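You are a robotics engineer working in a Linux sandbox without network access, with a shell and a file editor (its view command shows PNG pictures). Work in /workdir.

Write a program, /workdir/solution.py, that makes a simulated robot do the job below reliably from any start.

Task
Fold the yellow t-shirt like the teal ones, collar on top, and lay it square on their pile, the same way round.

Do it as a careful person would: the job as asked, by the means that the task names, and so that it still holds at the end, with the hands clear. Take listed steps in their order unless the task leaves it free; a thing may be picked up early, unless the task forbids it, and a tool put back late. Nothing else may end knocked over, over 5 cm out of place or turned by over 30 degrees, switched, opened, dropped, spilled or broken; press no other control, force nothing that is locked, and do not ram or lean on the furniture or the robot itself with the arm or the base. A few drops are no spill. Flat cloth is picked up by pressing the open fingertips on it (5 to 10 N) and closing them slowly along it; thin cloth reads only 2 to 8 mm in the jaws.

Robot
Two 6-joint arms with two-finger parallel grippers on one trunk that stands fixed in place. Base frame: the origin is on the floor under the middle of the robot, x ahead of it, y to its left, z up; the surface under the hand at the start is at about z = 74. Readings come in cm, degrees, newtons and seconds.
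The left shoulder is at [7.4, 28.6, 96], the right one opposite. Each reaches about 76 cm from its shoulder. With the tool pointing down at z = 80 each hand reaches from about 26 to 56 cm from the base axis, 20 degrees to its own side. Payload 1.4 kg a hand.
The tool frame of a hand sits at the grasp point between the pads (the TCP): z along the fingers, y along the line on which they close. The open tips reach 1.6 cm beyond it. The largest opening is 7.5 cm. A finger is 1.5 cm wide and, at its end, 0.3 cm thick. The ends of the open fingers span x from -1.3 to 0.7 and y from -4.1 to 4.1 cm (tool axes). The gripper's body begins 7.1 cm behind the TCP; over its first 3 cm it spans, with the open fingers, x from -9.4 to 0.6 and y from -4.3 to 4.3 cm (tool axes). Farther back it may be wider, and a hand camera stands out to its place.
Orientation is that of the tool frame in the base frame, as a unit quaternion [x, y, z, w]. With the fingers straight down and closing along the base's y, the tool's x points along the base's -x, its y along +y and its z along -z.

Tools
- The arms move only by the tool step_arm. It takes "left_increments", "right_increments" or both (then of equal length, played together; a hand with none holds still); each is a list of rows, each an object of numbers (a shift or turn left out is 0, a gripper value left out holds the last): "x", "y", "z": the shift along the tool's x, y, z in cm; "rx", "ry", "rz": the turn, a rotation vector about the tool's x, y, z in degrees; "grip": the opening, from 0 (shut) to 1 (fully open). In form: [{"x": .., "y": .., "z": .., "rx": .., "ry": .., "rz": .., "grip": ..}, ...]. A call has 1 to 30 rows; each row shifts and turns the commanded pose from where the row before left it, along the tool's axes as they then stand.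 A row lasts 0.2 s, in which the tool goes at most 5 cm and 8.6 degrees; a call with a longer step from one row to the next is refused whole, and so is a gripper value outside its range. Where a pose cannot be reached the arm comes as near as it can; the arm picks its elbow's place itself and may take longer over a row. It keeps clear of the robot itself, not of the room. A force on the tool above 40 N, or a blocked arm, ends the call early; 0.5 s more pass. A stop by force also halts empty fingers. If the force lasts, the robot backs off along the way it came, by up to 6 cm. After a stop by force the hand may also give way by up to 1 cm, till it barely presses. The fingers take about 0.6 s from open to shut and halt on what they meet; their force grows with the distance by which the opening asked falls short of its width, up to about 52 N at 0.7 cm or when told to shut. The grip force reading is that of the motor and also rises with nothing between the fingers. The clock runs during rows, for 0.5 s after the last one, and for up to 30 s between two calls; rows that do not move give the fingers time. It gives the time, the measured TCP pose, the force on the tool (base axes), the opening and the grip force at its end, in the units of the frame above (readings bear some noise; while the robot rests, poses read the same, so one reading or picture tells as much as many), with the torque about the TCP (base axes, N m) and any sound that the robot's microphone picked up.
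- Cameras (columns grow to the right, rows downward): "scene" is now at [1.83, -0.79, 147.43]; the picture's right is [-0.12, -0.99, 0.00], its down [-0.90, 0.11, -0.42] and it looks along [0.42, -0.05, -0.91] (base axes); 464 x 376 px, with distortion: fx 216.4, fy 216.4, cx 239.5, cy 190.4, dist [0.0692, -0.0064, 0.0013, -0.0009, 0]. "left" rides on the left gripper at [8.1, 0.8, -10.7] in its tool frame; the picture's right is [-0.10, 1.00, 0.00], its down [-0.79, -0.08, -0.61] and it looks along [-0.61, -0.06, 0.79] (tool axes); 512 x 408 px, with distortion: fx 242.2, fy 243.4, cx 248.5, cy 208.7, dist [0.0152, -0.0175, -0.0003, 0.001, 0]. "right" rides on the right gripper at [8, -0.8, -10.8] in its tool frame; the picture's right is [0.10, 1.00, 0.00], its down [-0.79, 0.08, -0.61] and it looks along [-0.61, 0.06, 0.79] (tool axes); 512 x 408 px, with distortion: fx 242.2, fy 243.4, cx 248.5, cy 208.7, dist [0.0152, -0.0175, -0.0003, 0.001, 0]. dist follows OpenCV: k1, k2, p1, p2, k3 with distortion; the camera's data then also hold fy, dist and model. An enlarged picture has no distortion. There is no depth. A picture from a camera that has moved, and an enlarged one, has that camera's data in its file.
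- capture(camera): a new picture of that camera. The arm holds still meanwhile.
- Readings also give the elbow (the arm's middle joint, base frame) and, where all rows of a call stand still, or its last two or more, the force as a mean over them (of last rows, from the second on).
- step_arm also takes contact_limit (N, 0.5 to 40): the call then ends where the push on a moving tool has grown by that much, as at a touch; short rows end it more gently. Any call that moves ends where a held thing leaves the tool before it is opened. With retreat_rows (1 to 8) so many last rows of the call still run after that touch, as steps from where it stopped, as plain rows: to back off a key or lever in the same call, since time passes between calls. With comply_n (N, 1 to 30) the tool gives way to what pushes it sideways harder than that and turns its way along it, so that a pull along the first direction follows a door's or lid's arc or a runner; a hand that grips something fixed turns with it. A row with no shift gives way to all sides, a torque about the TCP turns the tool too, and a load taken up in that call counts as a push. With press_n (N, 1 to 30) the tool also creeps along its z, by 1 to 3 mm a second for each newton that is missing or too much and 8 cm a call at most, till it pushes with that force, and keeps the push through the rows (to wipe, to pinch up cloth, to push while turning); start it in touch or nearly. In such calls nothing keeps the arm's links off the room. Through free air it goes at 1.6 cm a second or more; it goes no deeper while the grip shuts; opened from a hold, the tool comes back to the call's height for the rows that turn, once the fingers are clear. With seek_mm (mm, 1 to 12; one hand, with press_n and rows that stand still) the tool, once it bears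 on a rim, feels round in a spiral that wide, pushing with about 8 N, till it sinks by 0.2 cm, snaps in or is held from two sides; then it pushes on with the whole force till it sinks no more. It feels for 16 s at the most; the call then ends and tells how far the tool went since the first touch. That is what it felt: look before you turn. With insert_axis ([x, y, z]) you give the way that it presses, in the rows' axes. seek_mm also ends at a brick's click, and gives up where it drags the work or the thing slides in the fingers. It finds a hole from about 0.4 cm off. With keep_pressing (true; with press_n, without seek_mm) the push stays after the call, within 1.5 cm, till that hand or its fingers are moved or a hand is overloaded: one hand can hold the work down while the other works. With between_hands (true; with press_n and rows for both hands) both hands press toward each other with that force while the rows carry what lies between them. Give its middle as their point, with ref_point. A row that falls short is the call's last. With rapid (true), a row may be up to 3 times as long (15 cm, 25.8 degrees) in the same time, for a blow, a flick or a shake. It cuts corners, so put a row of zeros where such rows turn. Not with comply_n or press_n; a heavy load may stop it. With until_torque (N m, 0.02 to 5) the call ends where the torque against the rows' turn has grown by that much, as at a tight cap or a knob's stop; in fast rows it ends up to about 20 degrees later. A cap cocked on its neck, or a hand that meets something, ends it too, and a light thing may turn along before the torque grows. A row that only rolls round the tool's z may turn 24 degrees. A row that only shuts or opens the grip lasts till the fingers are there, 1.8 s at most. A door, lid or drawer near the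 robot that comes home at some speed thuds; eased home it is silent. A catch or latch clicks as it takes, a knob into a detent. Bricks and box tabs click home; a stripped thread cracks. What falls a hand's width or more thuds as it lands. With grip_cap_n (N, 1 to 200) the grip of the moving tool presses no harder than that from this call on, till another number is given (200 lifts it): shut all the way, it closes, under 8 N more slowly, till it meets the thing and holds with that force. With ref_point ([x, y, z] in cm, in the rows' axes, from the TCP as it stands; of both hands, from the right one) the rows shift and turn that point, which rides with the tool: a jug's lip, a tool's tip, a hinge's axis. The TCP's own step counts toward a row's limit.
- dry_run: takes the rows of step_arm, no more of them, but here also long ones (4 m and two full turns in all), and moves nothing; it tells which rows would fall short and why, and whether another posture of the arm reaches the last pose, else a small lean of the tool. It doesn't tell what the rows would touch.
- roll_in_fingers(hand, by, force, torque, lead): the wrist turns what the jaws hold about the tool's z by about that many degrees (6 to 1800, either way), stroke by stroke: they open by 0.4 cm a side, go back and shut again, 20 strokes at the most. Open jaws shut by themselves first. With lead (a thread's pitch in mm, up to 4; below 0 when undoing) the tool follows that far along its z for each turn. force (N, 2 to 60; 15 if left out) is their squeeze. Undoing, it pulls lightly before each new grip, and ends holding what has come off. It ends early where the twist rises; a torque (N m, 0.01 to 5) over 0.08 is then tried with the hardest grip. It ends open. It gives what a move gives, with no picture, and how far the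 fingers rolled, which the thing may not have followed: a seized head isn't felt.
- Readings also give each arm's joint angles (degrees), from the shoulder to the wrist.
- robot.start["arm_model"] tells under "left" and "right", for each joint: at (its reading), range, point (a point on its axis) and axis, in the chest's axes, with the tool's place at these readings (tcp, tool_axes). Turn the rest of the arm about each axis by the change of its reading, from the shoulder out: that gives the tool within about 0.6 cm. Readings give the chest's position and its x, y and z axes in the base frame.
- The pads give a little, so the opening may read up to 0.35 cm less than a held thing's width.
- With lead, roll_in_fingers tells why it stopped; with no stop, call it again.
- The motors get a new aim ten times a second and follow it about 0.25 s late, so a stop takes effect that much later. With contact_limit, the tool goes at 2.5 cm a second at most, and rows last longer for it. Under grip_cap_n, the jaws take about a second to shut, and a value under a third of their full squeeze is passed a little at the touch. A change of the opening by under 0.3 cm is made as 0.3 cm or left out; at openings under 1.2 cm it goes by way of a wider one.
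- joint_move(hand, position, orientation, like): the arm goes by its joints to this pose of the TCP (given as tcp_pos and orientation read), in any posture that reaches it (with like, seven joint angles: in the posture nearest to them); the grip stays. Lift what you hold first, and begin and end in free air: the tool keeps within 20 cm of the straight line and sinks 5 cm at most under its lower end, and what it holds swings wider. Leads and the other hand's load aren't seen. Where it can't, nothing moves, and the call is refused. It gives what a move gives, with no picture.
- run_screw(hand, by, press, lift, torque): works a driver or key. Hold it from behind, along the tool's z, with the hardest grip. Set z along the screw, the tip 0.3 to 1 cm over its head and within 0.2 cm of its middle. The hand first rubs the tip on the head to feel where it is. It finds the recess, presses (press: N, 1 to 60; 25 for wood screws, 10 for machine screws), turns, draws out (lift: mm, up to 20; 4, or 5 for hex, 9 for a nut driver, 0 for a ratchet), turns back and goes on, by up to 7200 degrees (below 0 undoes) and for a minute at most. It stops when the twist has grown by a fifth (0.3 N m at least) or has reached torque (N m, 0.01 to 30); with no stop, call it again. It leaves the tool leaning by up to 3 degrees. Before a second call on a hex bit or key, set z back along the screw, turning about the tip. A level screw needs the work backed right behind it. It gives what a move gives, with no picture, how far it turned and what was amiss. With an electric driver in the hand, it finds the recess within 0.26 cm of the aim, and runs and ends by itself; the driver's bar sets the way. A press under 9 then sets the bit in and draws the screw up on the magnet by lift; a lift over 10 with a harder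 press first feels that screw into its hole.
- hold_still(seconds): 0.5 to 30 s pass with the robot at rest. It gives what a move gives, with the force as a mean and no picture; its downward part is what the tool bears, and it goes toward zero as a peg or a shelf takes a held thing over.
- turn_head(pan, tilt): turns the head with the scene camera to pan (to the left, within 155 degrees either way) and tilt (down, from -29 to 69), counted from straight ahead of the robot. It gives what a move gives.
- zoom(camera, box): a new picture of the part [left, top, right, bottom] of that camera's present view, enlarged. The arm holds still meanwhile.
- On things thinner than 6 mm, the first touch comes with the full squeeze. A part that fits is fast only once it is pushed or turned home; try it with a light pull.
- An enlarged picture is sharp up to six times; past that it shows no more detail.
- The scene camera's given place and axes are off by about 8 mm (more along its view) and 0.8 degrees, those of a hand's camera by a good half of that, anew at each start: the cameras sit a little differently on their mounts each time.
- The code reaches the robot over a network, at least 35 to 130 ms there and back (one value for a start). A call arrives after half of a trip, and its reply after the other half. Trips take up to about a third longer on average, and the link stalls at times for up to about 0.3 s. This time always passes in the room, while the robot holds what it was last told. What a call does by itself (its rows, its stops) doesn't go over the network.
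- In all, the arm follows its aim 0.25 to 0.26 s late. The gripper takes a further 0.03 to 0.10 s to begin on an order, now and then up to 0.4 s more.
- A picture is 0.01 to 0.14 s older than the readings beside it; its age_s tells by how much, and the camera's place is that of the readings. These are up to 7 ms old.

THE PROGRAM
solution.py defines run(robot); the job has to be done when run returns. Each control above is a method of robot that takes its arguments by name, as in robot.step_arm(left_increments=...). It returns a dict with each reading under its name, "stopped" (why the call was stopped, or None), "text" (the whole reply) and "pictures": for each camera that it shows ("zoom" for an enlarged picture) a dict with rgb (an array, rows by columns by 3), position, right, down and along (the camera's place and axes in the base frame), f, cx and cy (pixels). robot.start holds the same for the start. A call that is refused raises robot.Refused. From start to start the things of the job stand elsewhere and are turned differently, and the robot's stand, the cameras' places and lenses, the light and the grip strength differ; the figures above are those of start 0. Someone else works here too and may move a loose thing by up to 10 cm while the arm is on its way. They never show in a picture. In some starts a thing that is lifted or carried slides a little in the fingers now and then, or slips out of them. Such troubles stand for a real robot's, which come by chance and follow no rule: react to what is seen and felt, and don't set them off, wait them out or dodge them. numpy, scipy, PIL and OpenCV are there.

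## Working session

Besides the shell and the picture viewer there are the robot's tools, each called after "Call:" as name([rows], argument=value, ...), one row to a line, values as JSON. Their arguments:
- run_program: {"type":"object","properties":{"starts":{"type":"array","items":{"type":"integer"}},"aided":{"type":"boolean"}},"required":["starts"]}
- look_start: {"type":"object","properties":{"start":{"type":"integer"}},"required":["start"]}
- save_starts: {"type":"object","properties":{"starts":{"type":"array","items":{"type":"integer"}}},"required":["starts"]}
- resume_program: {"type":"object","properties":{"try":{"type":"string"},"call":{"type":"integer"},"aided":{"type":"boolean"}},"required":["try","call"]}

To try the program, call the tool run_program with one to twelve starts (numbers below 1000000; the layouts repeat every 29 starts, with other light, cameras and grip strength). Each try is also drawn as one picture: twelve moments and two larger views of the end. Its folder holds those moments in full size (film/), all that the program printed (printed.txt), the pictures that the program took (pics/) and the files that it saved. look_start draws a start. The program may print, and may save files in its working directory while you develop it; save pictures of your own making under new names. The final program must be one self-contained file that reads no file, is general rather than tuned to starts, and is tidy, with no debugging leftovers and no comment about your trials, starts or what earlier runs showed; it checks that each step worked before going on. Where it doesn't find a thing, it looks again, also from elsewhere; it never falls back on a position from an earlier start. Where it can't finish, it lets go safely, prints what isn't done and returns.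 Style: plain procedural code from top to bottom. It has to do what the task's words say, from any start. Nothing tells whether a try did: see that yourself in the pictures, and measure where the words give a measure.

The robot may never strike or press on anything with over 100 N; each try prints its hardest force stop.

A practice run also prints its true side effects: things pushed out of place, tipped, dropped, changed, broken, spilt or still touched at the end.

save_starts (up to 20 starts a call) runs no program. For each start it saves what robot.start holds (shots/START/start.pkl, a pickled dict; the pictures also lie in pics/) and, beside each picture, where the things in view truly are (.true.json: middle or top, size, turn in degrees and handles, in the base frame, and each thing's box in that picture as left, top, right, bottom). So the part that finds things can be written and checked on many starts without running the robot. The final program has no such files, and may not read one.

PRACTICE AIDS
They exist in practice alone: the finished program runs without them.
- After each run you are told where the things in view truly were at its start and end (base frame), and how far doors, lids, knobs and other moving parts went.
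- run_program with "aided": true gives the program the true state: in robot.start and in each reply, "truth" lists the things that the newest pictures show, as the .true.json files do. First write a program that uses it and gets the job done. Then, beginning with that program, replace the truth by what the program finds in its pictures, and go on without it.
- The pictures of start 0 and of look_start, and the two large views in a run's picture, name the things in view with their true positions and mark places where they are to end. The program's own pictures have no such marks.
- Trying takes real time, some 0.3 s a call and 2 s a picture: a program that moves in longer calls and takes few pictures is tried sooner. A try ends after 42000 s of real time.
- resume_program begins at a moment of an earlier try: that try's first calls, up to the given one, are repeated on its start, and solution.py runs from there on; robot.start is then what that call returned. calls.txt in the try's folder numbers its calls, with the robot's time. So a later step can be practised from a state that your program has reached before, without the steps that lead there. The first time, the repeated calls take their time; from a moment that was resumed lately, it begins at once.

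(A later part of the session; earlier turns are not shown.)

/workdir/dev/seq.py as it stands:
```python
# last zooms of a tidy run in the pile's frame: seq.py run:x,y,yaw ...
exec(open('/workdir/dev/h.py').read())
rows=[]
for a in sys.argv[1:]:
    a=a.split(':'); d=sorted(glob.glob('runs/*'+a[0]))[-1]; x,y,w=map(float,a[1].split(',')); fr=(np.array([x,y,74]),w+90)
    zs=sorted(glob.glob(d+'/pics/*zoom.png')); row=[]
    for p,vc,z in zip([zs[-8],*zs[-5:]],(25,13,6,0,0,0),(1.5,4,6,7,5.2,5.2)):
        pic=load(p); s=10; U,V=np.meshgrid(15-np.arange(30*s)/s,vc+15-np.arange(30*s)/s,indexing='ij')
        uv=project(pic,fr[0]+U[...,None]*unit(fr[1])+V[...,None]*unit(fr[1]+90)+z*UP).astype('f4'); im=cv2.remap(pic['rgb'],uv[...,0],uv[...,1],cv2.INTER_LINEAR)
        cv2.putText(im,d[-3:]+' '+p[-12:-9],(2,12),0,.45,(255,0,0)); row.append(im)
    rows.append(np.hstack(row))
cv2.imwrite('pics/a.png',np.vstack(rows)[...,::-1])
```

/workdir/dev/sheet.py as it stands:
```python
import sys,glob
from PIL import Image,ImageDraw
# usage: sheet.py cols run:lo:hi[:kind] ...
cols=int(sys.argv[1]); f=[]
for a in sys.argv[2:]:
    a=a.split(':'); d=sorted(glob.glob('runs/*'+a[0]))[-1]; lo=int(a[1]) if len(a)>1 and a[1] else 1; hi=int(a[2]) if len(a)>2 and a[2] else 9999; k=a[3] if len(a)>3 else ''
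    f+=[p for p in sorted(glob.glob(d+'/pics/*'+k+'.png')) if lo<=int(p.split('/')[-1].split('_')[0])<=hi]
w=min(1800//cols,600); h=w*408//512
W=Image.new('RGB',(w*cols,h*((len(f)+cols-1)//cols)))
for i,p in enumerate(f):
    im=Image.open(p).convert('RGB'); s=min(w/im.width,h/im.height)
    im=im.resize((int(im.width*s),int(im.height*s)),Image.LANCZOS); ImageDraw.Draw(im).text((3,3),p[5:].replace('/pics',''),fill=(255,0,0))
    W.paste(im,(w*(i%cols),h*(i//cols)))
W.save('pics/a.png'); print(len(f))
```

View /workdir/pics/m58.png

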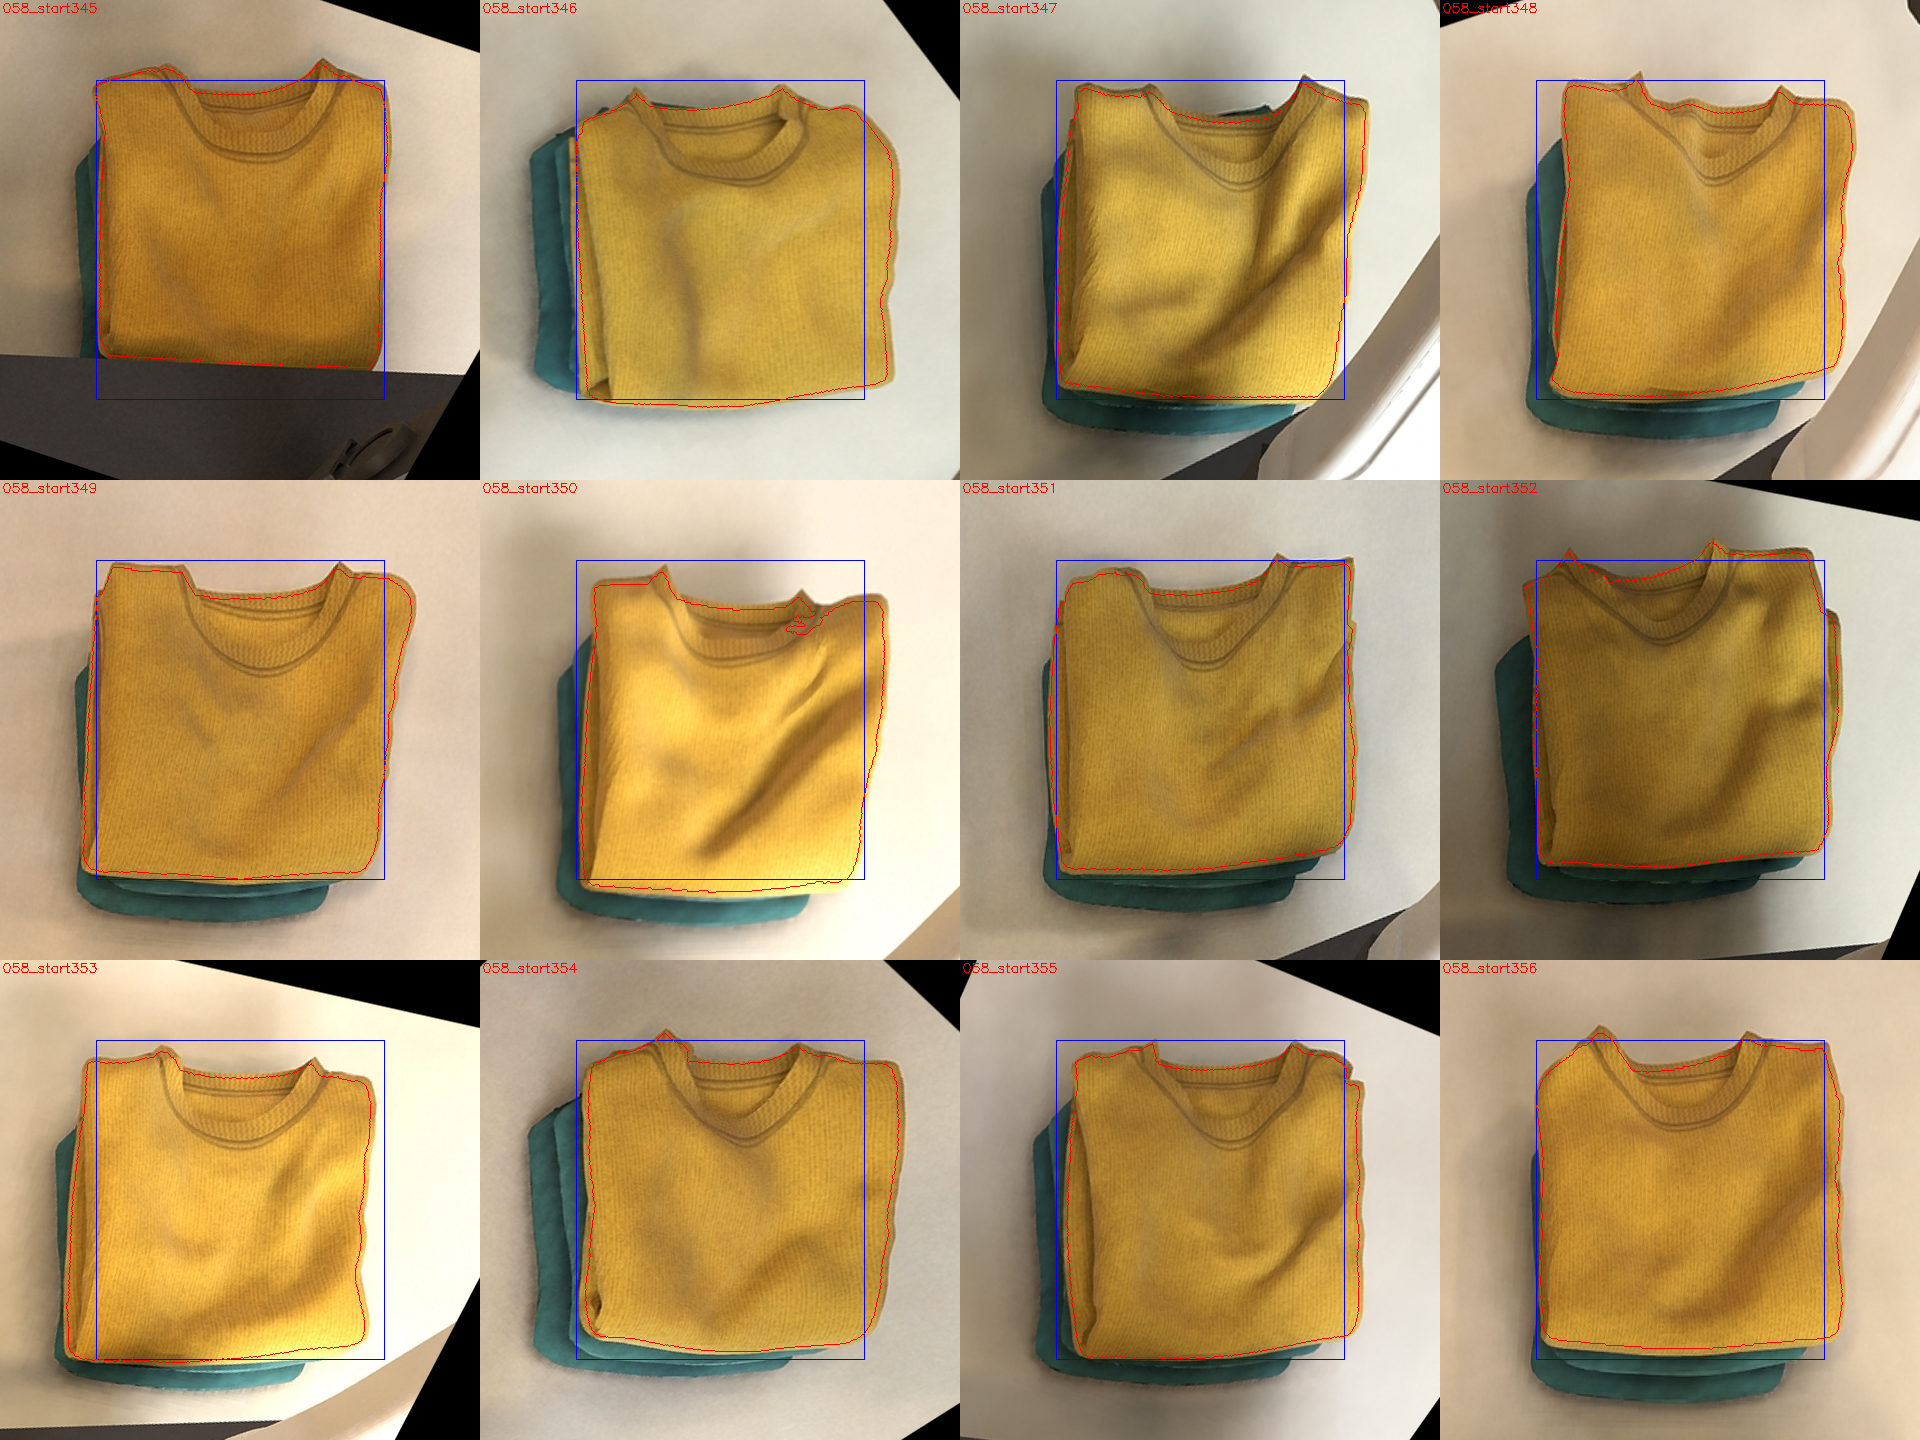

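View /workdir/runs/058_start350/film.png

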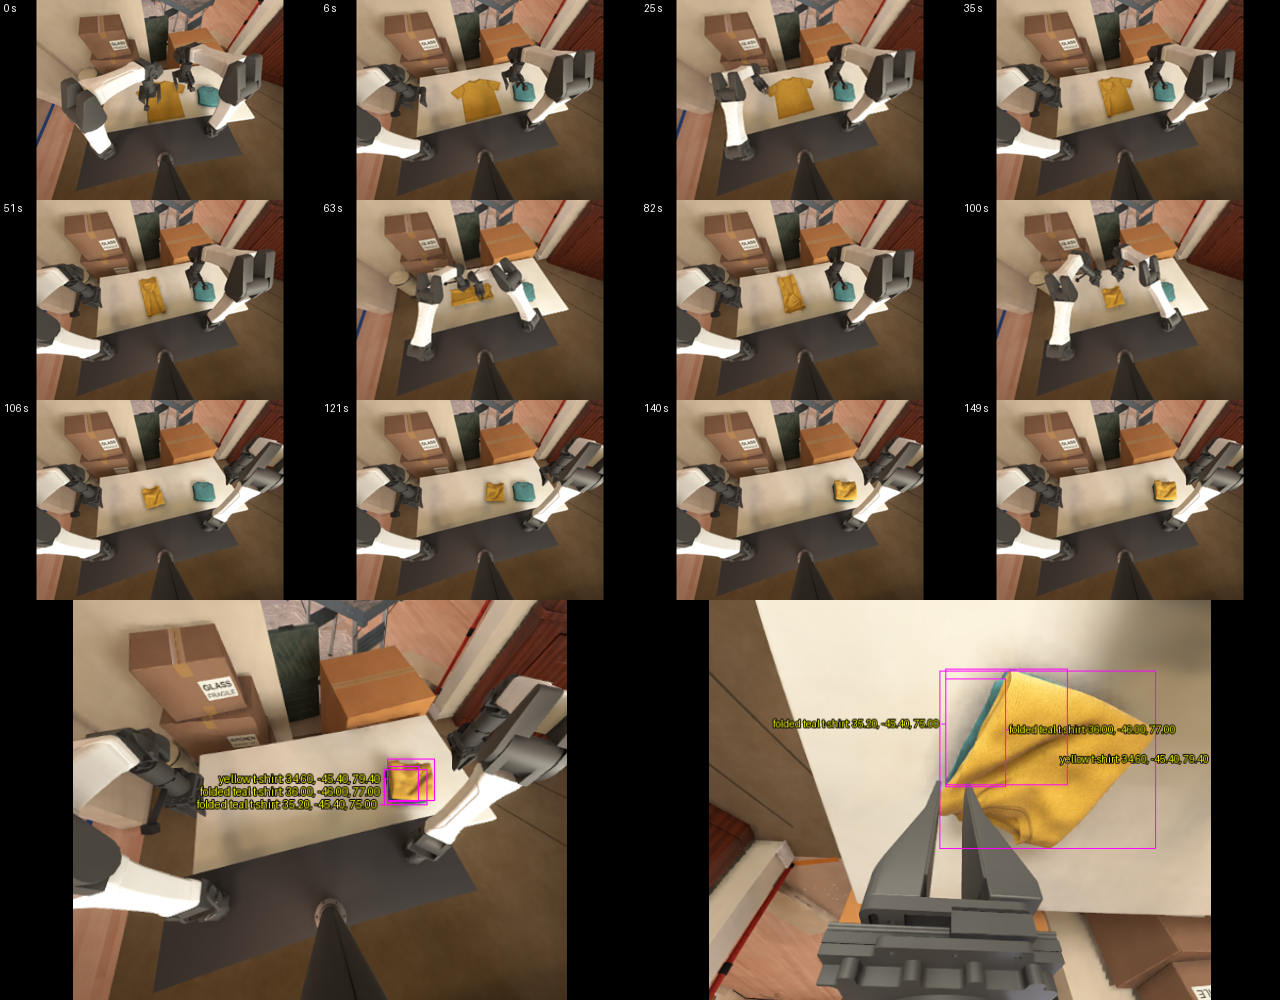

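Call:
run_program(starts=[357,358,359,360,361,362,363,364,365,366,367,368])

```text
start 357: the program ran to its end; ended at 154 s after 123 calls; force stops 0; side effects: none; picture: runs/059_start357/film.png
truly, at the start (base frame, cm): yellow t-shirt middle [38.0, 7.5, 74.2], its own corners (two of the hem, then the upper outer ends) [[16.7, -6.5, 74.2], [18.3, 23.5, 74.2], [49.3, 29.9, 74.3], [46.9, -16.0, 74.3]], the middle of its top edge [56.0, 6.5, 74.2], 100% lying open; folded teal t-shirt middle [36.9, -34.3, 77.0], turned -96.0 degrees; folded teal t-shirt middle [36.2, -33.7, 75.0], turned -99.0 degrees
truly, at the end (base frame, cm): yellow t-shirt middle [36.1, -33.6, 79.5], its own corners (two of the hem, then the upper outer ends) [[44.8, -29.1, 78.8], [42.7, -38.6, 79.2], [39.2, -30.2, 79.6], [36.9, -32.8, 78.6]], the middle of its top edge [44.7, -34.8, 78.2], 26% lying open; folded teal t-shirt middle [36.9, -34.3, 77.0], turned -96.0 degrees; folded teal t-shirt middle [36.2, -33.7, 75.0], turned -99.0 degrees

start 358: the program ran to its end; ended at 150 s after 122 calls; force stops 0; side effects: none; picture: runs/059_start358/film.png
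truly, at the start (base frame, cm): yellow t-shirt middle [42.3, -2.4, 74.2], its own corners (two of the hem, then the upper outer ends) [[20.9, -16.3, 74.2], [22.7, 13.8, 74.2], [53.7, 20.0, 74.3], [51.0, -26.0, 74.3]], the middle of its top edge [60.3, -3.5, 74.2], 100% lying open; folded teal t-shirt middle [26.2, -49.6, 77.0], turned -89.0 degrees; folded teal t-shirt middle [25.7, -49.1, 75.0], turned -92.0 degrees
truly, at the end (base frame, cm): yellow t-shirt middle [25.3, -49.0, 79.5], its own corners (two of the hem, then the upper outer ends) [[33.4, -44.5, 78.7], [32.1, -54.6, 78.5], [27.4, -44.9, 80.1], [30.3, -48.5, 78.5]], the middle of its top edge [34.8, -51.4, 78.2], 27% lying open; folded teal t-shirt middle [26.2, -49.6, 77.0], turned -89.0 degrees; folded teal t-shirt middle [25.7, -49.1, 75.0], turned -92.0 degrees

start 359: the program ran to its end; ended at 159 s after 123 calls; force stops 0; side effects: none; picture: runs/059_start359/film.png
truly, at the start (base frame, cm): yellow t-shirt middle [52.8, 6.9, 74.2], its own corners (two of the hem, then the upper outer ends) [[33.2, -9.3, 74.2], [31.5, 20.8, 74.2], [61.6, 30.5, 74.3], [64.2, -15.5, 74.3]], the middle of its top edge [70.8, 7.9, 74.2], 100% lying open; folded teal t-shirt middle [48.8, -38.6, 77.0], turned -93.0 degrees; folded teal t-shirt middle [48.2, -38.1, 75.0], turned -96.0 degrees
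truly, at the end (base frame, cm): yellow t-shirt middle [48.1, -38.0, 79.4], its own corners (two of the hem, then the upper outer ends) [[55.2, -33.0, 78.7], [53.3, -45.3, 78.7], [50.7, -34.5, 79.5], [53.7, -39.8, 78.6]], the middle of its top edge [57.8, -39.8, 78.2], 29% lying open; folded teal t-shirt middle [48.8, -38.6, 77.0], turned -93.0 degrees; folded teal t-shirt middle [48.2, -38.1, 75.0], turned -96.0 degrees

start 360: the program ran to its end; ended at 163 s after 121 calls; force stops 0; side effects: none; picture: runs/059_start360/film.png
truly, at the start (base frame, cm): yellow t-shirt middle [42.2, -2.3, 74.2], its own corners (two of the hem, then the upper outer ends) [[21.5, -17.2, 74.2], [21.8, 13.0, 74.2], [52.5, 20.6, 74.3], [52.0, -25.5, 74.3]], the middle of its top edge [60.2, -2.5, 74.2], 100% lying open; folded teal t-shirt middle [32.2, -47.7, 77.0], turned -86.0 degrees; folded teal t-shirt middle [31.6, -47.3, 75.0], turned -89.0 degrees
truly, at the end (base frame, cm): yellow t-shirt middle [30.8, -47.5, 79.4], its own corners (two of the hem, then the upper outer ends) [[38.6, -41.5, 78.7], [37.3, -54.2, 78.6], [34.1, -44.2, 79.2], [33.4, -48.4, 78.6]], the middle of its top edge [40.5, -48.1, 78.2], 29% lying open; folded teal t-shirt middle [32.2, -47.7, 77.0], turned -86.0 degrees; folded teal t-shirt middle [31.6, -47.3, 75.0], turned -89.0 degrees

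start 361: the program ran to its end; ended at 152 s after 123 calls; force stops 0; side effects: none; picture: runs/059_start361/film.png
truly, at the start (base frame, cm): yellow t-shirt middle [39.5, -7.4, 74.2], its own corners (two of the hem, then the upper outer ends) [[17.9, -20.8, 74.2], [20.2, 9.2, 74.2], [51.3, 14.8, 74.3], [47.8, -31.1, 74.3]], the middle of its top edge [57.4, -8.7, 74.2], 100% lying open; folded teal t-shirt middle [38.1, -48.0, 77.0], turned -60.0 degrees; folded teal t-shirt middle [37.2, -47.9, 75.0], turned -63.0 degrees
truly, at the end (base frame, cm): yellow t-shirt middle [37.7, -48.7, 79.4], its own corners (two of the hem, then the upper outer ends) [[41.8, -39.7, 78.7], [46.7, -51.2, 78.5], [40.1, -44.0, 78.7], [34.4, -44.6, 78.9]], the middle of its top edge [45.8, -43.6, 78.2], 29% lying open; folded teal t-shirt middle [38.1, -48.0, 77.0], turned -60.0 degrees; folded teal t-shirt middle [37.2, -47.9, 75.0], turned -63.0 degrees

start 362: the program ran to its end; ended at 160 s after 122 calls; force stops 0; side effects: none; picture: runs/059_start362/film.png
truly, at the start (base frame, cm): yellow t-shirt middle [40.2, -8.7, 74.2], its own corners (two of the hem, then the upper outer ends) [[17.4, -20.1, 74.2], [22.5, 9.6, 74.2], [54.0, 12.3, 74.3], [46.3, -33.1, 74.3]], the middle of its top edge [57.9, -11.7, 74.2], 100% lying open; folded teal t-shirt middle [28.5, -54.8, 77.0], turned -85.0 degrees; folded teal t-shirt middle [27.9, -54.3, 75.0], turned -88.0 degrees
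truly, at the end (base frame, cm): yellow t-shirt middle [28.2, -55.6, 79.3], its own corners (two of the hem, then the upper outer ends) [[36.3, -48.6, 79.2], [34.4, -62.7, 78.6], [29.6, -51.7, 78.9], [30.6, -56.0, 78.6]], the middle of its top edge [37.4, -57.1, 78.4], 29% lying open; folded teal t-shirt middle [28.5, -54.8, 77.0], turned -85.0 degrees; folded teal t-shirt middle [27.9, -54.3, 75.0], turned -88.0 degrees

start 363: the program ran to its end; ended at 157 s after 125 calls; force stops 0; side effects: none; picture: runs/059_start363/film.png
truly, at the start (base frame, cm): yellow t-shirt middle [39.2, -10.5, 74.2], its own corners (two of the hem, then the upper outer ends) [[17.8, -24.3, 74.2], [19.7, 5.8, 74.2], [50.7, 11.8, 74.3], [47.8, -34.1, 74.3]], the middle of its top edge [57.2, -11.7, 74.2], 100% lying open; folded teal t-shirt middle [38.3, -50.9, 77.0], turned -98.0 degrees; folded teal t-shirt middle [37.6, -50.4, 75.0], turned -100.0 degrees
truly, at the end (base frame, cm): yellow t-shirt middle [36.9, -51.3, 79.6], its own corners (two of the hem, then the upper outer ends) [[43.9, -47.3, 78.7], [41.5, -57.0, 78.6], [39.7, -45.7, 81.0], [38.8, -44.1, 79.8]], the middle of its top edge [45.9, -55.0, 78.2], 26% lying open; folded teal t-shirt middle [38.3, -50.9, 77.0], turned -98.0 degrees; folded teal t-shirt middle [37.6, -50.4, 75.0], turned -100.0 degrees

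start 364: the program ran to its end; ended at 159 s after 125 calls; force stops 0; side effects: none; picture: runs/059_start364/film.png
truly, at the start (base frame, cm): yellow t-shirt middle [46.6, 10.6, 74.2], its own corners (two of the hem, then the upper outer ends) [[22.5, 2.7, 74.2], [31.9, 31.3, 74.2], [63.5, 29.2, 74.3], [49.0, -14.5, 74.3]], the middle of its top edge [63.8, 4.9, 74.2], 100% lying open; folded teal t-shirt middle [44.8, -32.7, 77.0], turned -126.0 degrees; folded teal t-shirt middle [43.9, -31.6, 75.0], turned -129.0 degrees
truly, at the end (base frame, cm): yellow t-shirt middle [44.2, -32.7, 79.3], its own corners (two of the hem, then the upper outer ends) [[53.4, -33.1, 78.6], [44.6, -41.1, 78.6], [50.1, -30.7, 80.2], [45.8, -37.6, 78.6]], the middle of its top edge [51.9, -38.2, 78.2], 28% lying open; folded teal t-shirt middle [44.8, -32.7, 77.0], turned -126.0 degrees; folded teal t-shirt middle [43.9, -31.6, 75.0], turned -129.0 degrees

start 365: the program ran to its end; ended at 148 s after 122 calls; force stops 0; side effects: none; picture: runs/059_start365/film.png
truly, at the start (base frame, cm): yellow t-shirt middle [40.9, 6.9, 74.2], its own corners (two of the hem, then the upper outer ends) [[18.4, -5.0, 74.2], [22.8, 24.8, 74.2], [54.2, 28.2, 74.3], [47.5, -17.3, 74.3]], the middle of its top edge [58.7, 4.3, 74.2], 100% lying open; folded teal t-shirt middle [31.1, -40.5, 77.0], turned -96.0 degrees; folded teal t-shirt middle [30.4, -40.0, 75.0], turned -98.0 degrees
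truly, at the end (base frame, cm): yellow t-shirt middle [29.9, -39.7, 79.4], its own corners (two of the hem, then the upper outer ends) [[38.2, -35.8, 78.6], [37.1, -47.9, 79.0], [32.8, -38.3, 79.4], [31.5, -41.0, 78.8]], the middle of its top edge [39.3, -42.1, 78.5], 29% lying open; folded teal t-shirt middle [31.1, -40.5, 77.0], turned -96.0 degrees; folded teal t-shirt middle [30.4, -40.0, 75.0], turned -98.0 degrees

start 366: the program ran to its end; ended at 150 s after 123 calls; force stops 0; side effects: none; picture: runs/059_start366/film.png
truly, at the start (base frame, cm): yellow t-shirt middle [41.9, 11.4, 74.2], its own corners (two of the hem, then the upper outer ends) [[20.3, -2.1, 74.2], [22.6, 27.9, 74.2], [53.7, 33.5, 74.3], [50.2, -12.4, 74.3]], the middle of its top edge [59.8, 10.0, 74.2], 100% lying open; folded teal t-shirt middle [41.1, -35.2, 77.0], turned -88.0 degrees; folded teal t-shirt middle [40.6, -34.8, 75.0], turned -90.0 degrees
truly, at the end (base frame, cm): yellow t-shirt middle [40.1, -35.1, 79.4], its own corners (two of the hem, then the upper outer ends) [[47.9, -29.2, 78.7], [47.3, -40.2, 79.3], [43.4, -31.8, 79.2], [42.5, -36.7, 79.2]], the middle of its top edge [50.0, -34.3, 78.2], 29% lying open; folded teal t-shirt middle [41.1, -35.2, 77.0], turned -88.0 degrees; folded teal t-shirt middle [40.6, -34.8, 75.0], turned -90.0 degrees

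start 367: the program ran to its end; ended at 149 s after 122 calls; force stops 0; side effects: none; picture: runs/059_start367/film.png
truly, at the start (base frame, cm): yellow t-shirt middle [42.5, -0.5, 74.2], its own corners (two of the hem, then the upper outer ends) [[21.5, -14.9, 74.2], [22.5, 15.2, 74.2], [53.4, 22.1, 74.3], [51.8, -23.9, 74.3]], the middle of its top edge [60.5, -1.1, 74.2], 100% lying open; folded teal t-shirt middle [39.1, -49.9, 77.0], turned -77.0 degrees; folded teal t-shirt middle [38.4, -49.2, 75.0], turned -80.0 degrees
truly, at the end (base frame, cm): yellow t-shirt middle [37.9, -50.9, 79.5], its own corners (two of the hem, then the upper outer ends) [[43.4, -43.1, 78.6], [45.2, -54.5, 78.5], [39.9, -47.6, 80.3], [38.9, -50.2, 78.5]], the middle of its top edge [46.8, -48.9, 78.2], 28% lying open; folded teal t-shirt middle [39.1, -49.9, 77.0], turned -77.0 degrees; folded teal t-shirt middle [38.4, -49.2, 75.0], turned -80.0 degrees

start 368: the program ran to its end; ended at 159 s after 124 calls; force stops 0; side effects: none; picture: runs/059_start368/film.png
truly, at the start (base frame, cm): yellow t-shirt middle [39.4, -6.8, 74.2], its own corners (two of the hem, then the upper outer ends) [[17.0, -18.9, 74.2], [21.2, 11.0, 74.2], [52.6, 14.6, 74.3], [46.2, -31.0, 74.3]], the middle of its top edge [57.2, -9.3, 74.2], 100% lying open; folded teal t-shirt middle [37.5, -55.7, 77.0], turned -120.0 degrees; folded teal t-shirt middle [36.7, -54.7, 75.0], turned -122.0 degrees
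truly, at the end (base frame, cm): yellow t-shirt middle [36.3, -54.4, 79.4], its own corners (two of the hem, then the upper outer ends) [[44.9, -54.7, 78.8], [38.3, -63.0, 78.7], [40.4, -52.3, 80.1], [41.1, -51.4, 79.2]], the middle of its top edge [43.2, -61.1, 78.2], 28% lying open; folded teal t-shirt middle [37.5, -55.7, 77.0], turned -120.0 degrees; folded teal t-shirt middle [36.7, -54.7, 75.0], turned -122.0 degrees
```

```bash
cd /workdir; cat runs/059_*/printed.txt; python3 dev/m.py 059_start357:36.9,-34.3,-96 059_start358:26.2,-49.6,-89 059_start359:48.8,-38.6,-93 059_start360:32.2,-47.7,-86 059_start361:38.1,-48.0,-60 059_start362:28.5,-54.8,-85 059_start363:38.3,-50.9,-98 059_start364:44.8,-32.7,-126 059_start365:31.1,-40.5,-96 059_start366:41.1,-35.2,-88 059_start367:39.1,-49.9,-77 059_start368:37.5,-55.7,-120; cp pics/a.png pics/m59.png
```

```text
059_start357 cam [ 0.4 -0.  -0.6 -0.6  0.3  0.3] 
   outer u -8.6..9.8 (18.3) v -8.4..9.5 (17.9) | median u -8.4..8.6 (17.1) v -8.3..9.3 (17.6) | turn -0 fill 0.89
059_start358 cam [-0.6 -0.3  1.3  0.5  0.2  0.1] 
   outer u -7.8..9.8 (17.6) v -10.0..8.8 (18.8) | median u -6.1..8.9 (14.9) v -9.7..8.7 (18.4) | turn -2 fill 0.79
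059_start359 cam [-0.6 -0.1  0.4 -0.2 -1.   0.6] 
   outer u -9.9..9.3 (19.2) v -8.9..9.7 (18.6) | median u -9.8..8.5 (18.2) v -8.6..9.4 (18.0) | turn 0 fill 0.89
059_start360 cam [ 0.5  0.3 -0.6  0.1  0.3 -0.1] 
   outer u -10.2..8.6 (18.8) v -10.8..9.2 (20.0) | median u -10.1..7.9 (18.1) v -10.4..9.1 (19.5) | turn -1 fill 0.90
059_start361 cam [-0.1  0.2  0.9  0.4  0.2 -0.5] 
   outer u -9.8..9.2 (19.1) v -11.5..8.8 (20.3) | median u -9.5..8.5 (18.0) v -11.2..8.6 (19.8) | turn 3 fill 0.87
059_start362 cam [ 0.5  0.1 -0.6 -0.  -0.1  0.2] 
   outer u -8.2..9.8 (18.0) v -11.8..9.2 (21.0) | median u -6.0..9.1 (15.1) v -10.8..8.9 (19.7) | turn 6 fill 0.77
059_start363 cam [-0.2  0.1 -0.2 -0.3 -0.3  0.2] 
   outer u -9.8..8.4 (18.2) v -9.9..8.6 (18.5) | median u -9.3..7.2 (16.6) v -9.2..8.5 (17.7) | turn 1 fill 0.83
059_start364 cam [-0.1  0.2  2.3 -0.3  0.  -0.9] 
   outer u -8.6..10.2 (18.9) v -9.6..8.2 (17.8) | median u -8.5..9.6 (18.1) v -9.2..8.1 (17.3) | turn 1 fill 0.90
059_start365 cam [ 0.6  0.5 -0.   0.1 -0.4  0. ] 
   outer u -9.9..9.0 (18.9) v -10.8..9.4 (20.2) | median u -9.6..8.4 (18.0) v -10.2..8.9 (19.1) | turn -4 fill 0.90
059_start366 cam [-0.1  0.2  0.2 -0.2  0.5 -0.4] 
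   outer u -9.8..9.9 (19.7) v -10.0..8.2 (18.2) | median u -9.6..8.8 (18.4) v -9.6..8.1 (17.7) | turn -2 fill 0.89
059_start367 cam [ 0.2  0.4  0.4  0.9 -0.5  0.1] 
   outer u -10.6..8.5 (19.1) v -11.8..8.1 (19.9) | median u -10.2..7.5 (17.7) v -11.5..8.0 (19.5) | turn 3 fill 0.87
059_start368 cam [-0.3  0.1  0.  -0.5  0.3  0.8] 
   outer u -9.7..8.9 (18.6) v -9.6..9.7 (19.3) | median u -9.6..7.8 (17.4) v -9.3..9.4 (18.8) | turn 0 fill 0.89
```

View /workdir/pics/m59.png

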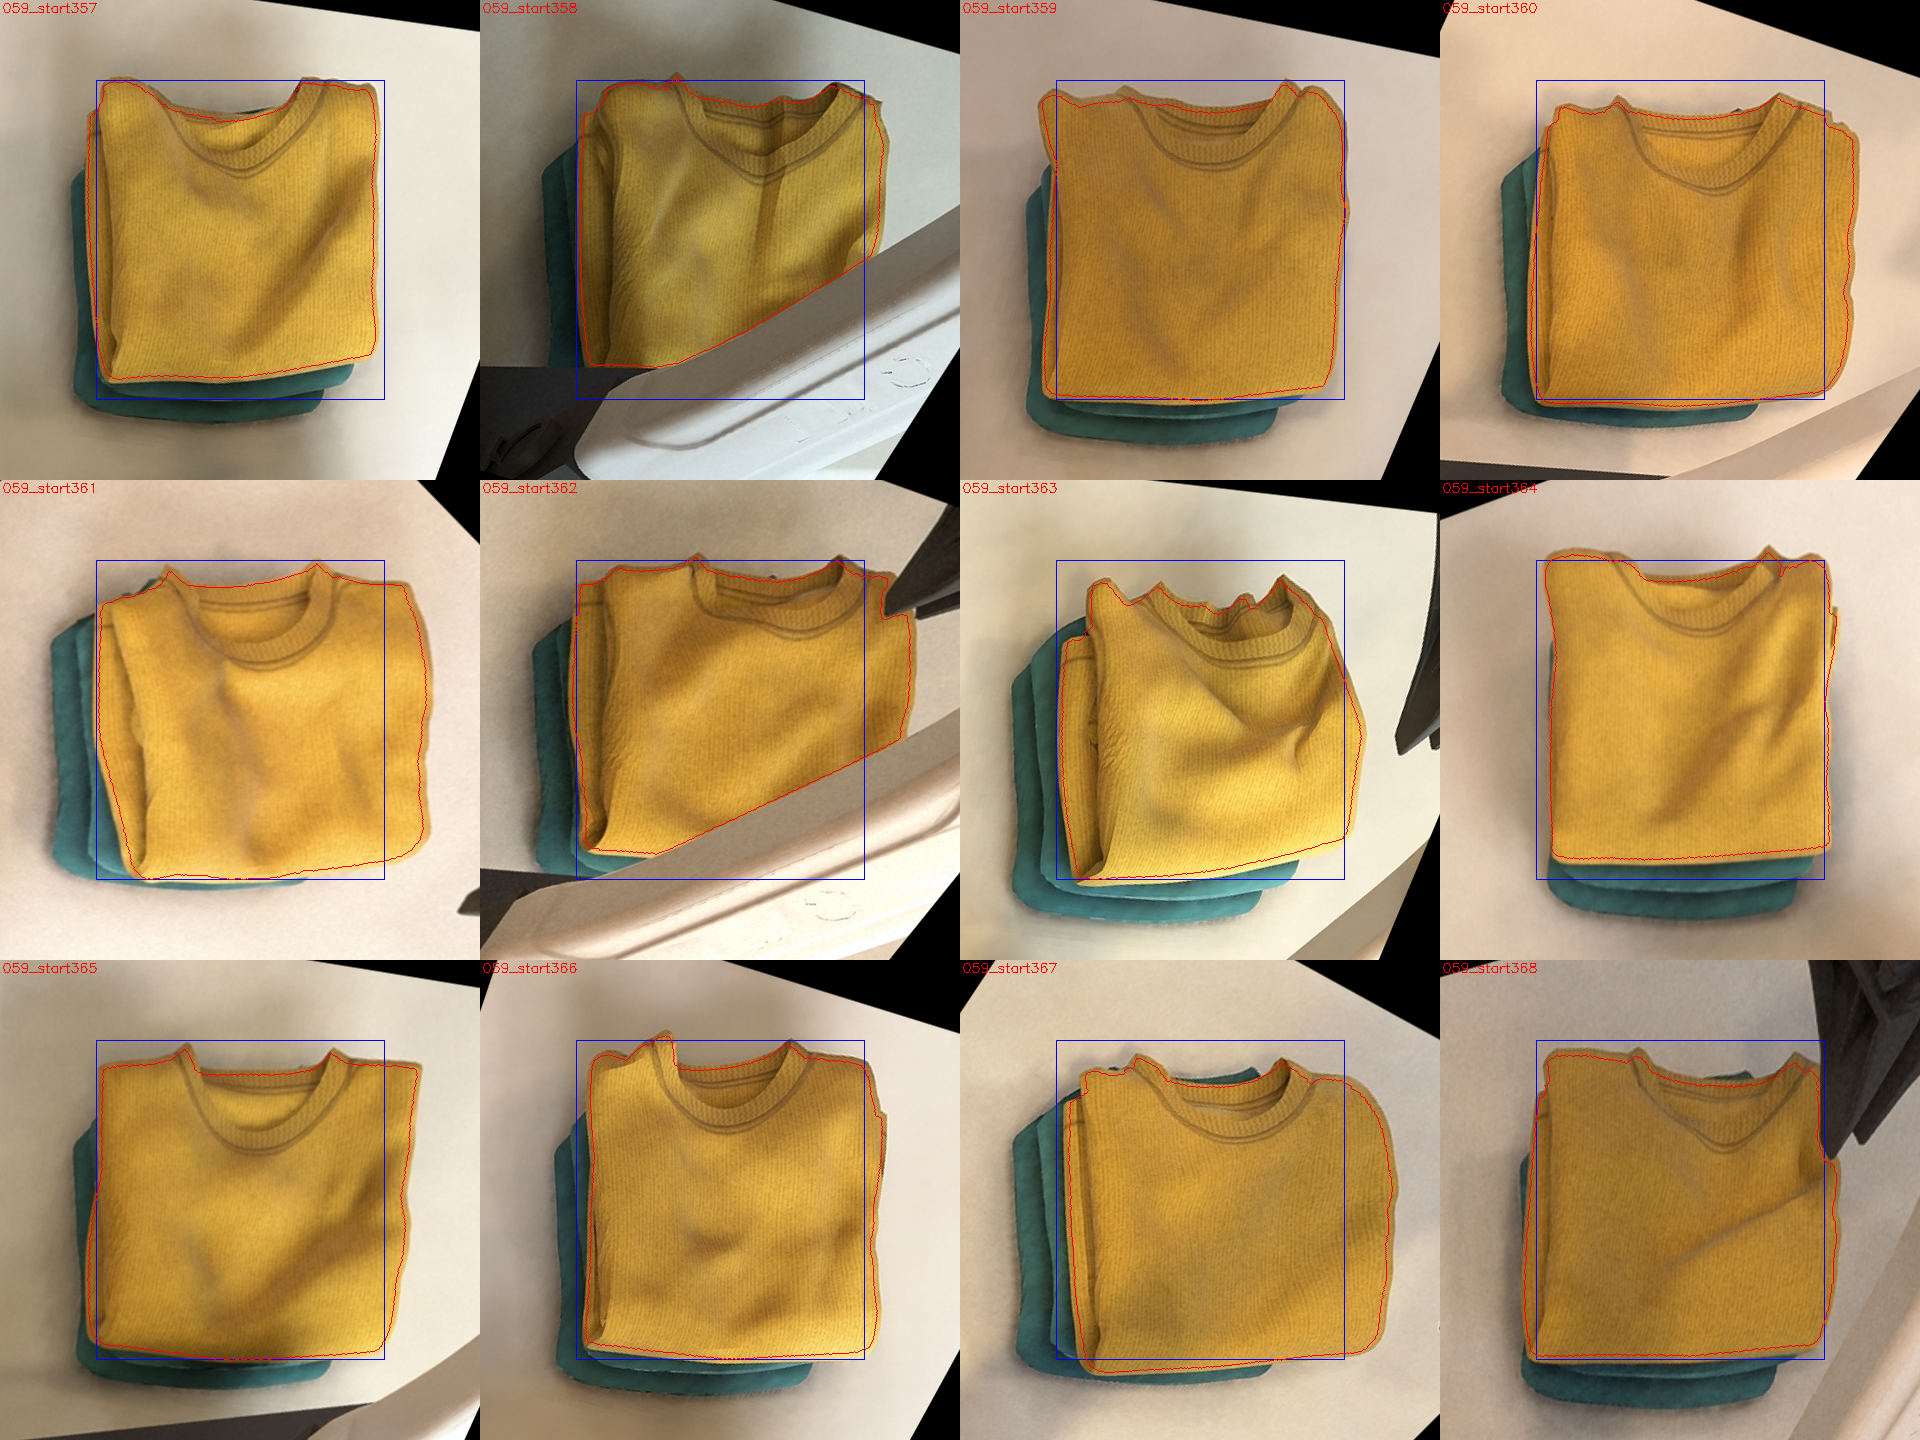

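```bash
cd /workdir; ls runs/059_start363/film; python3 dev/seq.py 059_start363:38.3,-50.9,-98 059_start361:38.1,-48.0,-60 059_start362:28.5,-54.8,-85 059_start367:39.1,-49.9,-77 059_start358:26.2,-49.6,-89; tail -42 runs/059_start363/calls.txt | cut -c1-150
```

```text
00_0s.png
01_6s.png
02_26s.png
03_37s.png
04_52s.png
05_65s.png
06_87s.png
07_106s.png
08_112s.png
09_128s.png
10_147s.png
11_157s.png
84 109.1 s capture
85 109.2 s zoom
86 111.2 s step_arm
87 111.3 s capture
88 111.5 s zoom
89 111.6 s capture
90 111.8 s zoom
91 115.3 s step_arm
92 115.3 s zoom
93 115.4 s capture
94 117.5 s step_arm
95 119.2 s step_arm
96 124.8 s step_arm
97 125.7 s step_arm
98 128.2 s step_arm
99 128.3 s capture
100 128.4 s zoom
101 128.6 s capture
102 128.8 s zoom
103 130.8 s step_arm
104 130.9 s zoom
105 131.0 s capture
106 133.2 s step_arm
107 134.8 s step_arm
108 136.6 s step_arm
109 136.7 s zoom
110 138.5 s step_arm
111 138.5 s zoom
112 140.0 s step_arm
113 140.1 s zoom
114 141.3 s step_arm
115 141.4 s zoom
116 143.8 s step_arm
117 145.6 s step_arm
118 147.0 s step_arm
119 147.1 s capture
120 147.2 s zoom
121 153.9 s step_arm
122 154.7 s step_arm
123 156.5 s step_arm
124 156.5 s capture
125 156.7 s zoom
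```

View /workdir/pics/a.png

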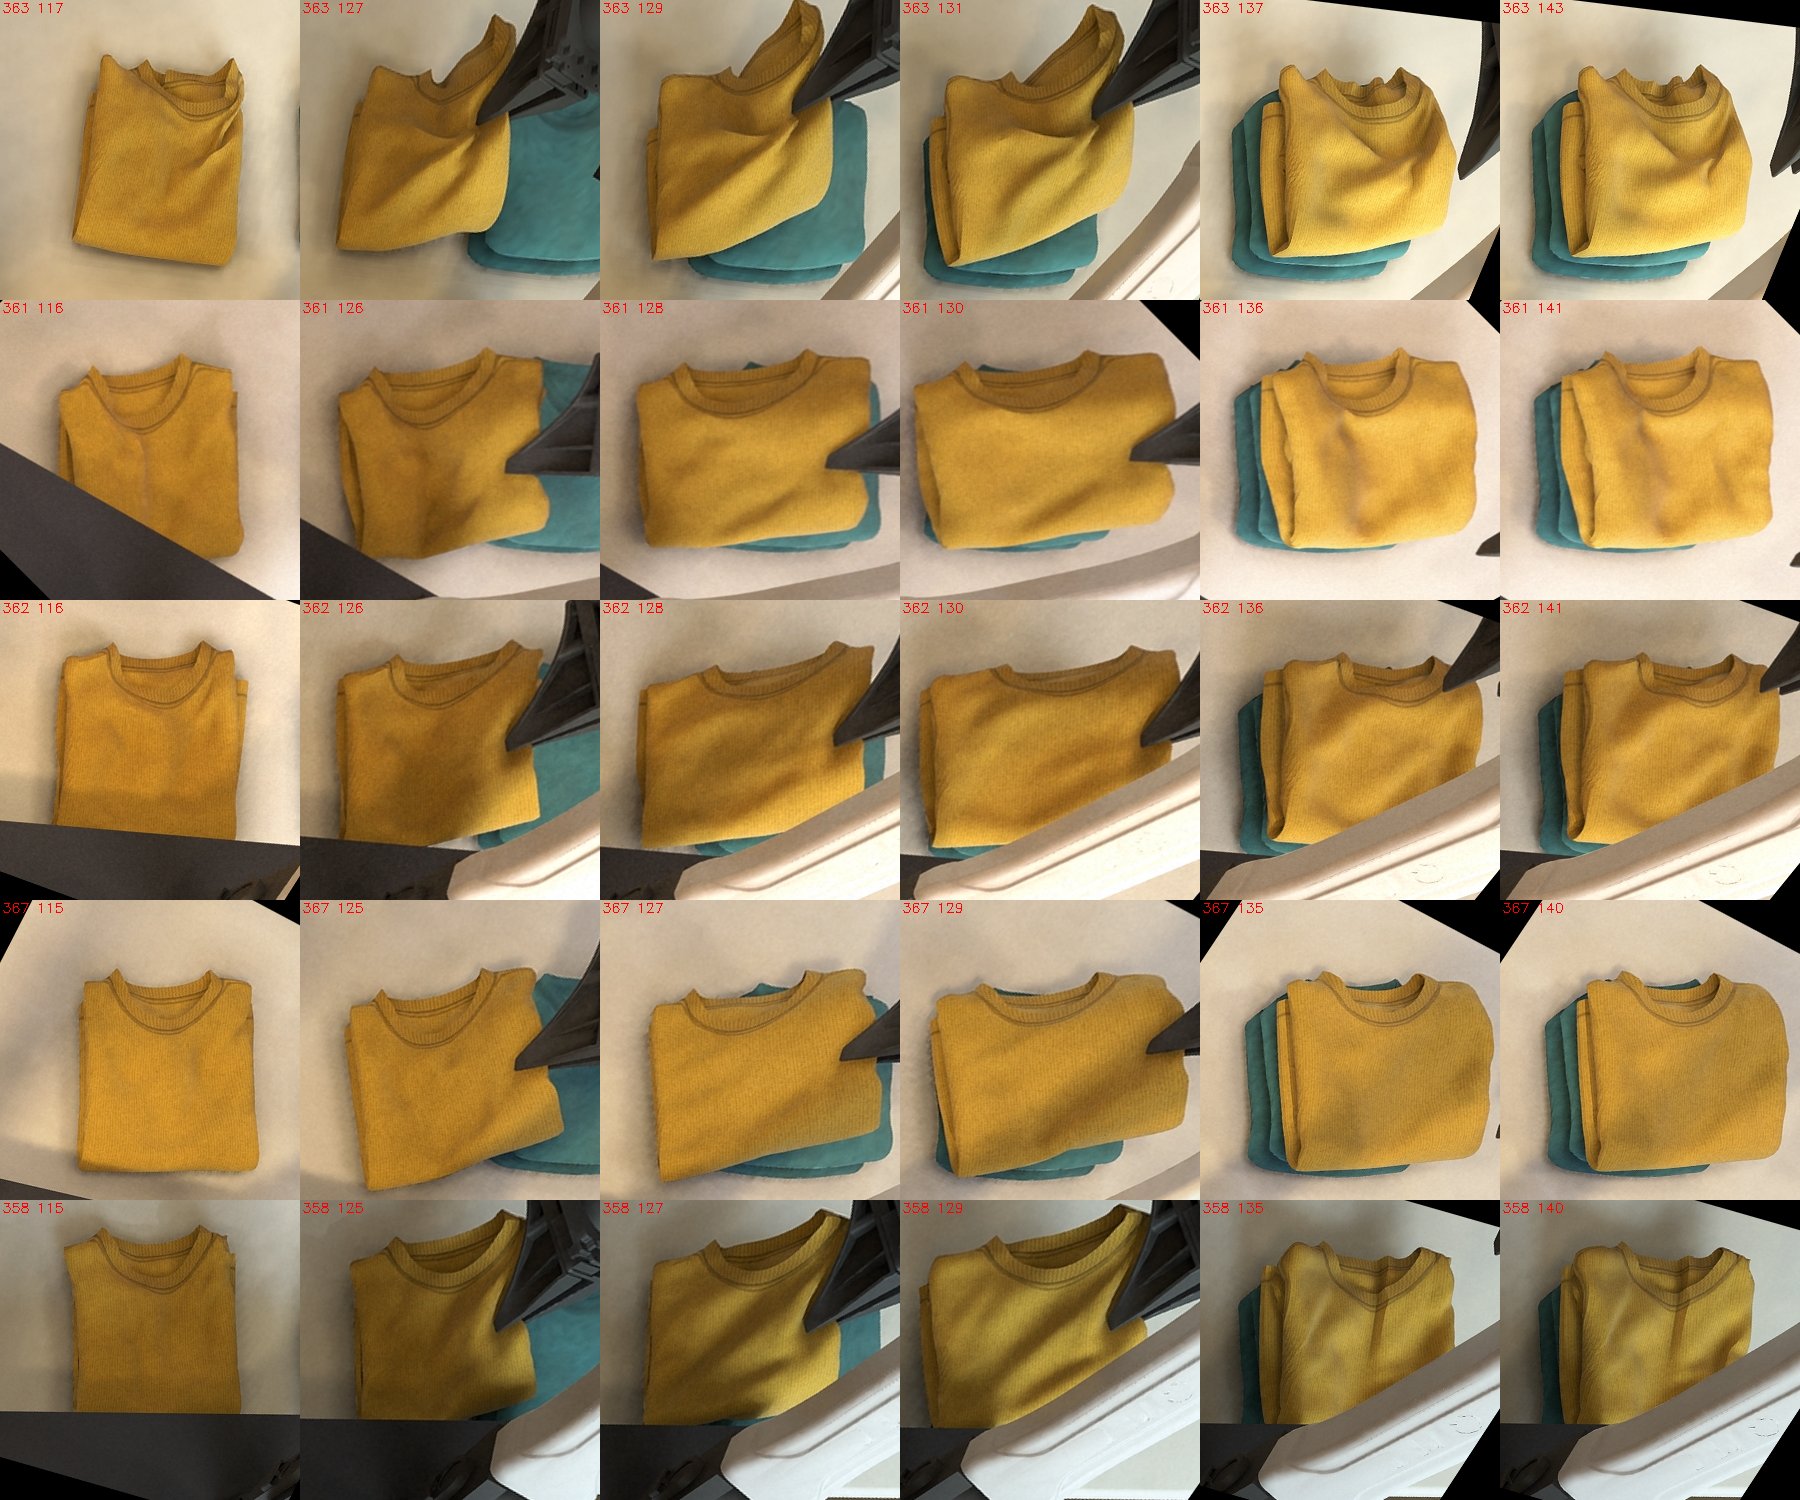

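```bash
cd /workdir; python3 dev/sheet.py 5 059_start363:20:118:zoom; ls runs/059_start363/pics/*.png | xargs -n1 basename | tr '\n' ' '
```

```text
19
000_left.png 000_right.png 000_scene.png 003_scene.png 004_zoom.png 006_scene.png 007_zoom.png 008_scene.png 009_zoom.png 011_zoom.png 012_left.png 013_right.png 021_scene.png 022_zoom.png 024_zoom.png 025_left.png 034_scene.png 035_zoom.png 036_scene.png 037_zoom.png 039_zoom.png 040_right.png 049_scene.png 050_zoom.png 051_scene.png 052_zoom.png 054_zoom.png 055_left.png 056_right.png 065_scene.png 066_zoom.png 068_zoom.png 069_left.png 070_right.png 079_scene.png 080_zoom.png 082_zoom.png 083_left.png 084_right.png 092_zoom.png 097_scene.png 098_zoom.png 100_scene.png 101_zoom.png 102_scene.png 103_zoom.png 105_zoom.png 106_right.png 114_scene.png 115_zoom.png 116_scene.png 117_zoom.png 119_zoom.png 120_right.png 125_zoom.png 127_zoom.png 129_zoom.png 131_zoom.png 136_scene.png 137_zoom.png 142_scene.png 143_zoom.png 
```

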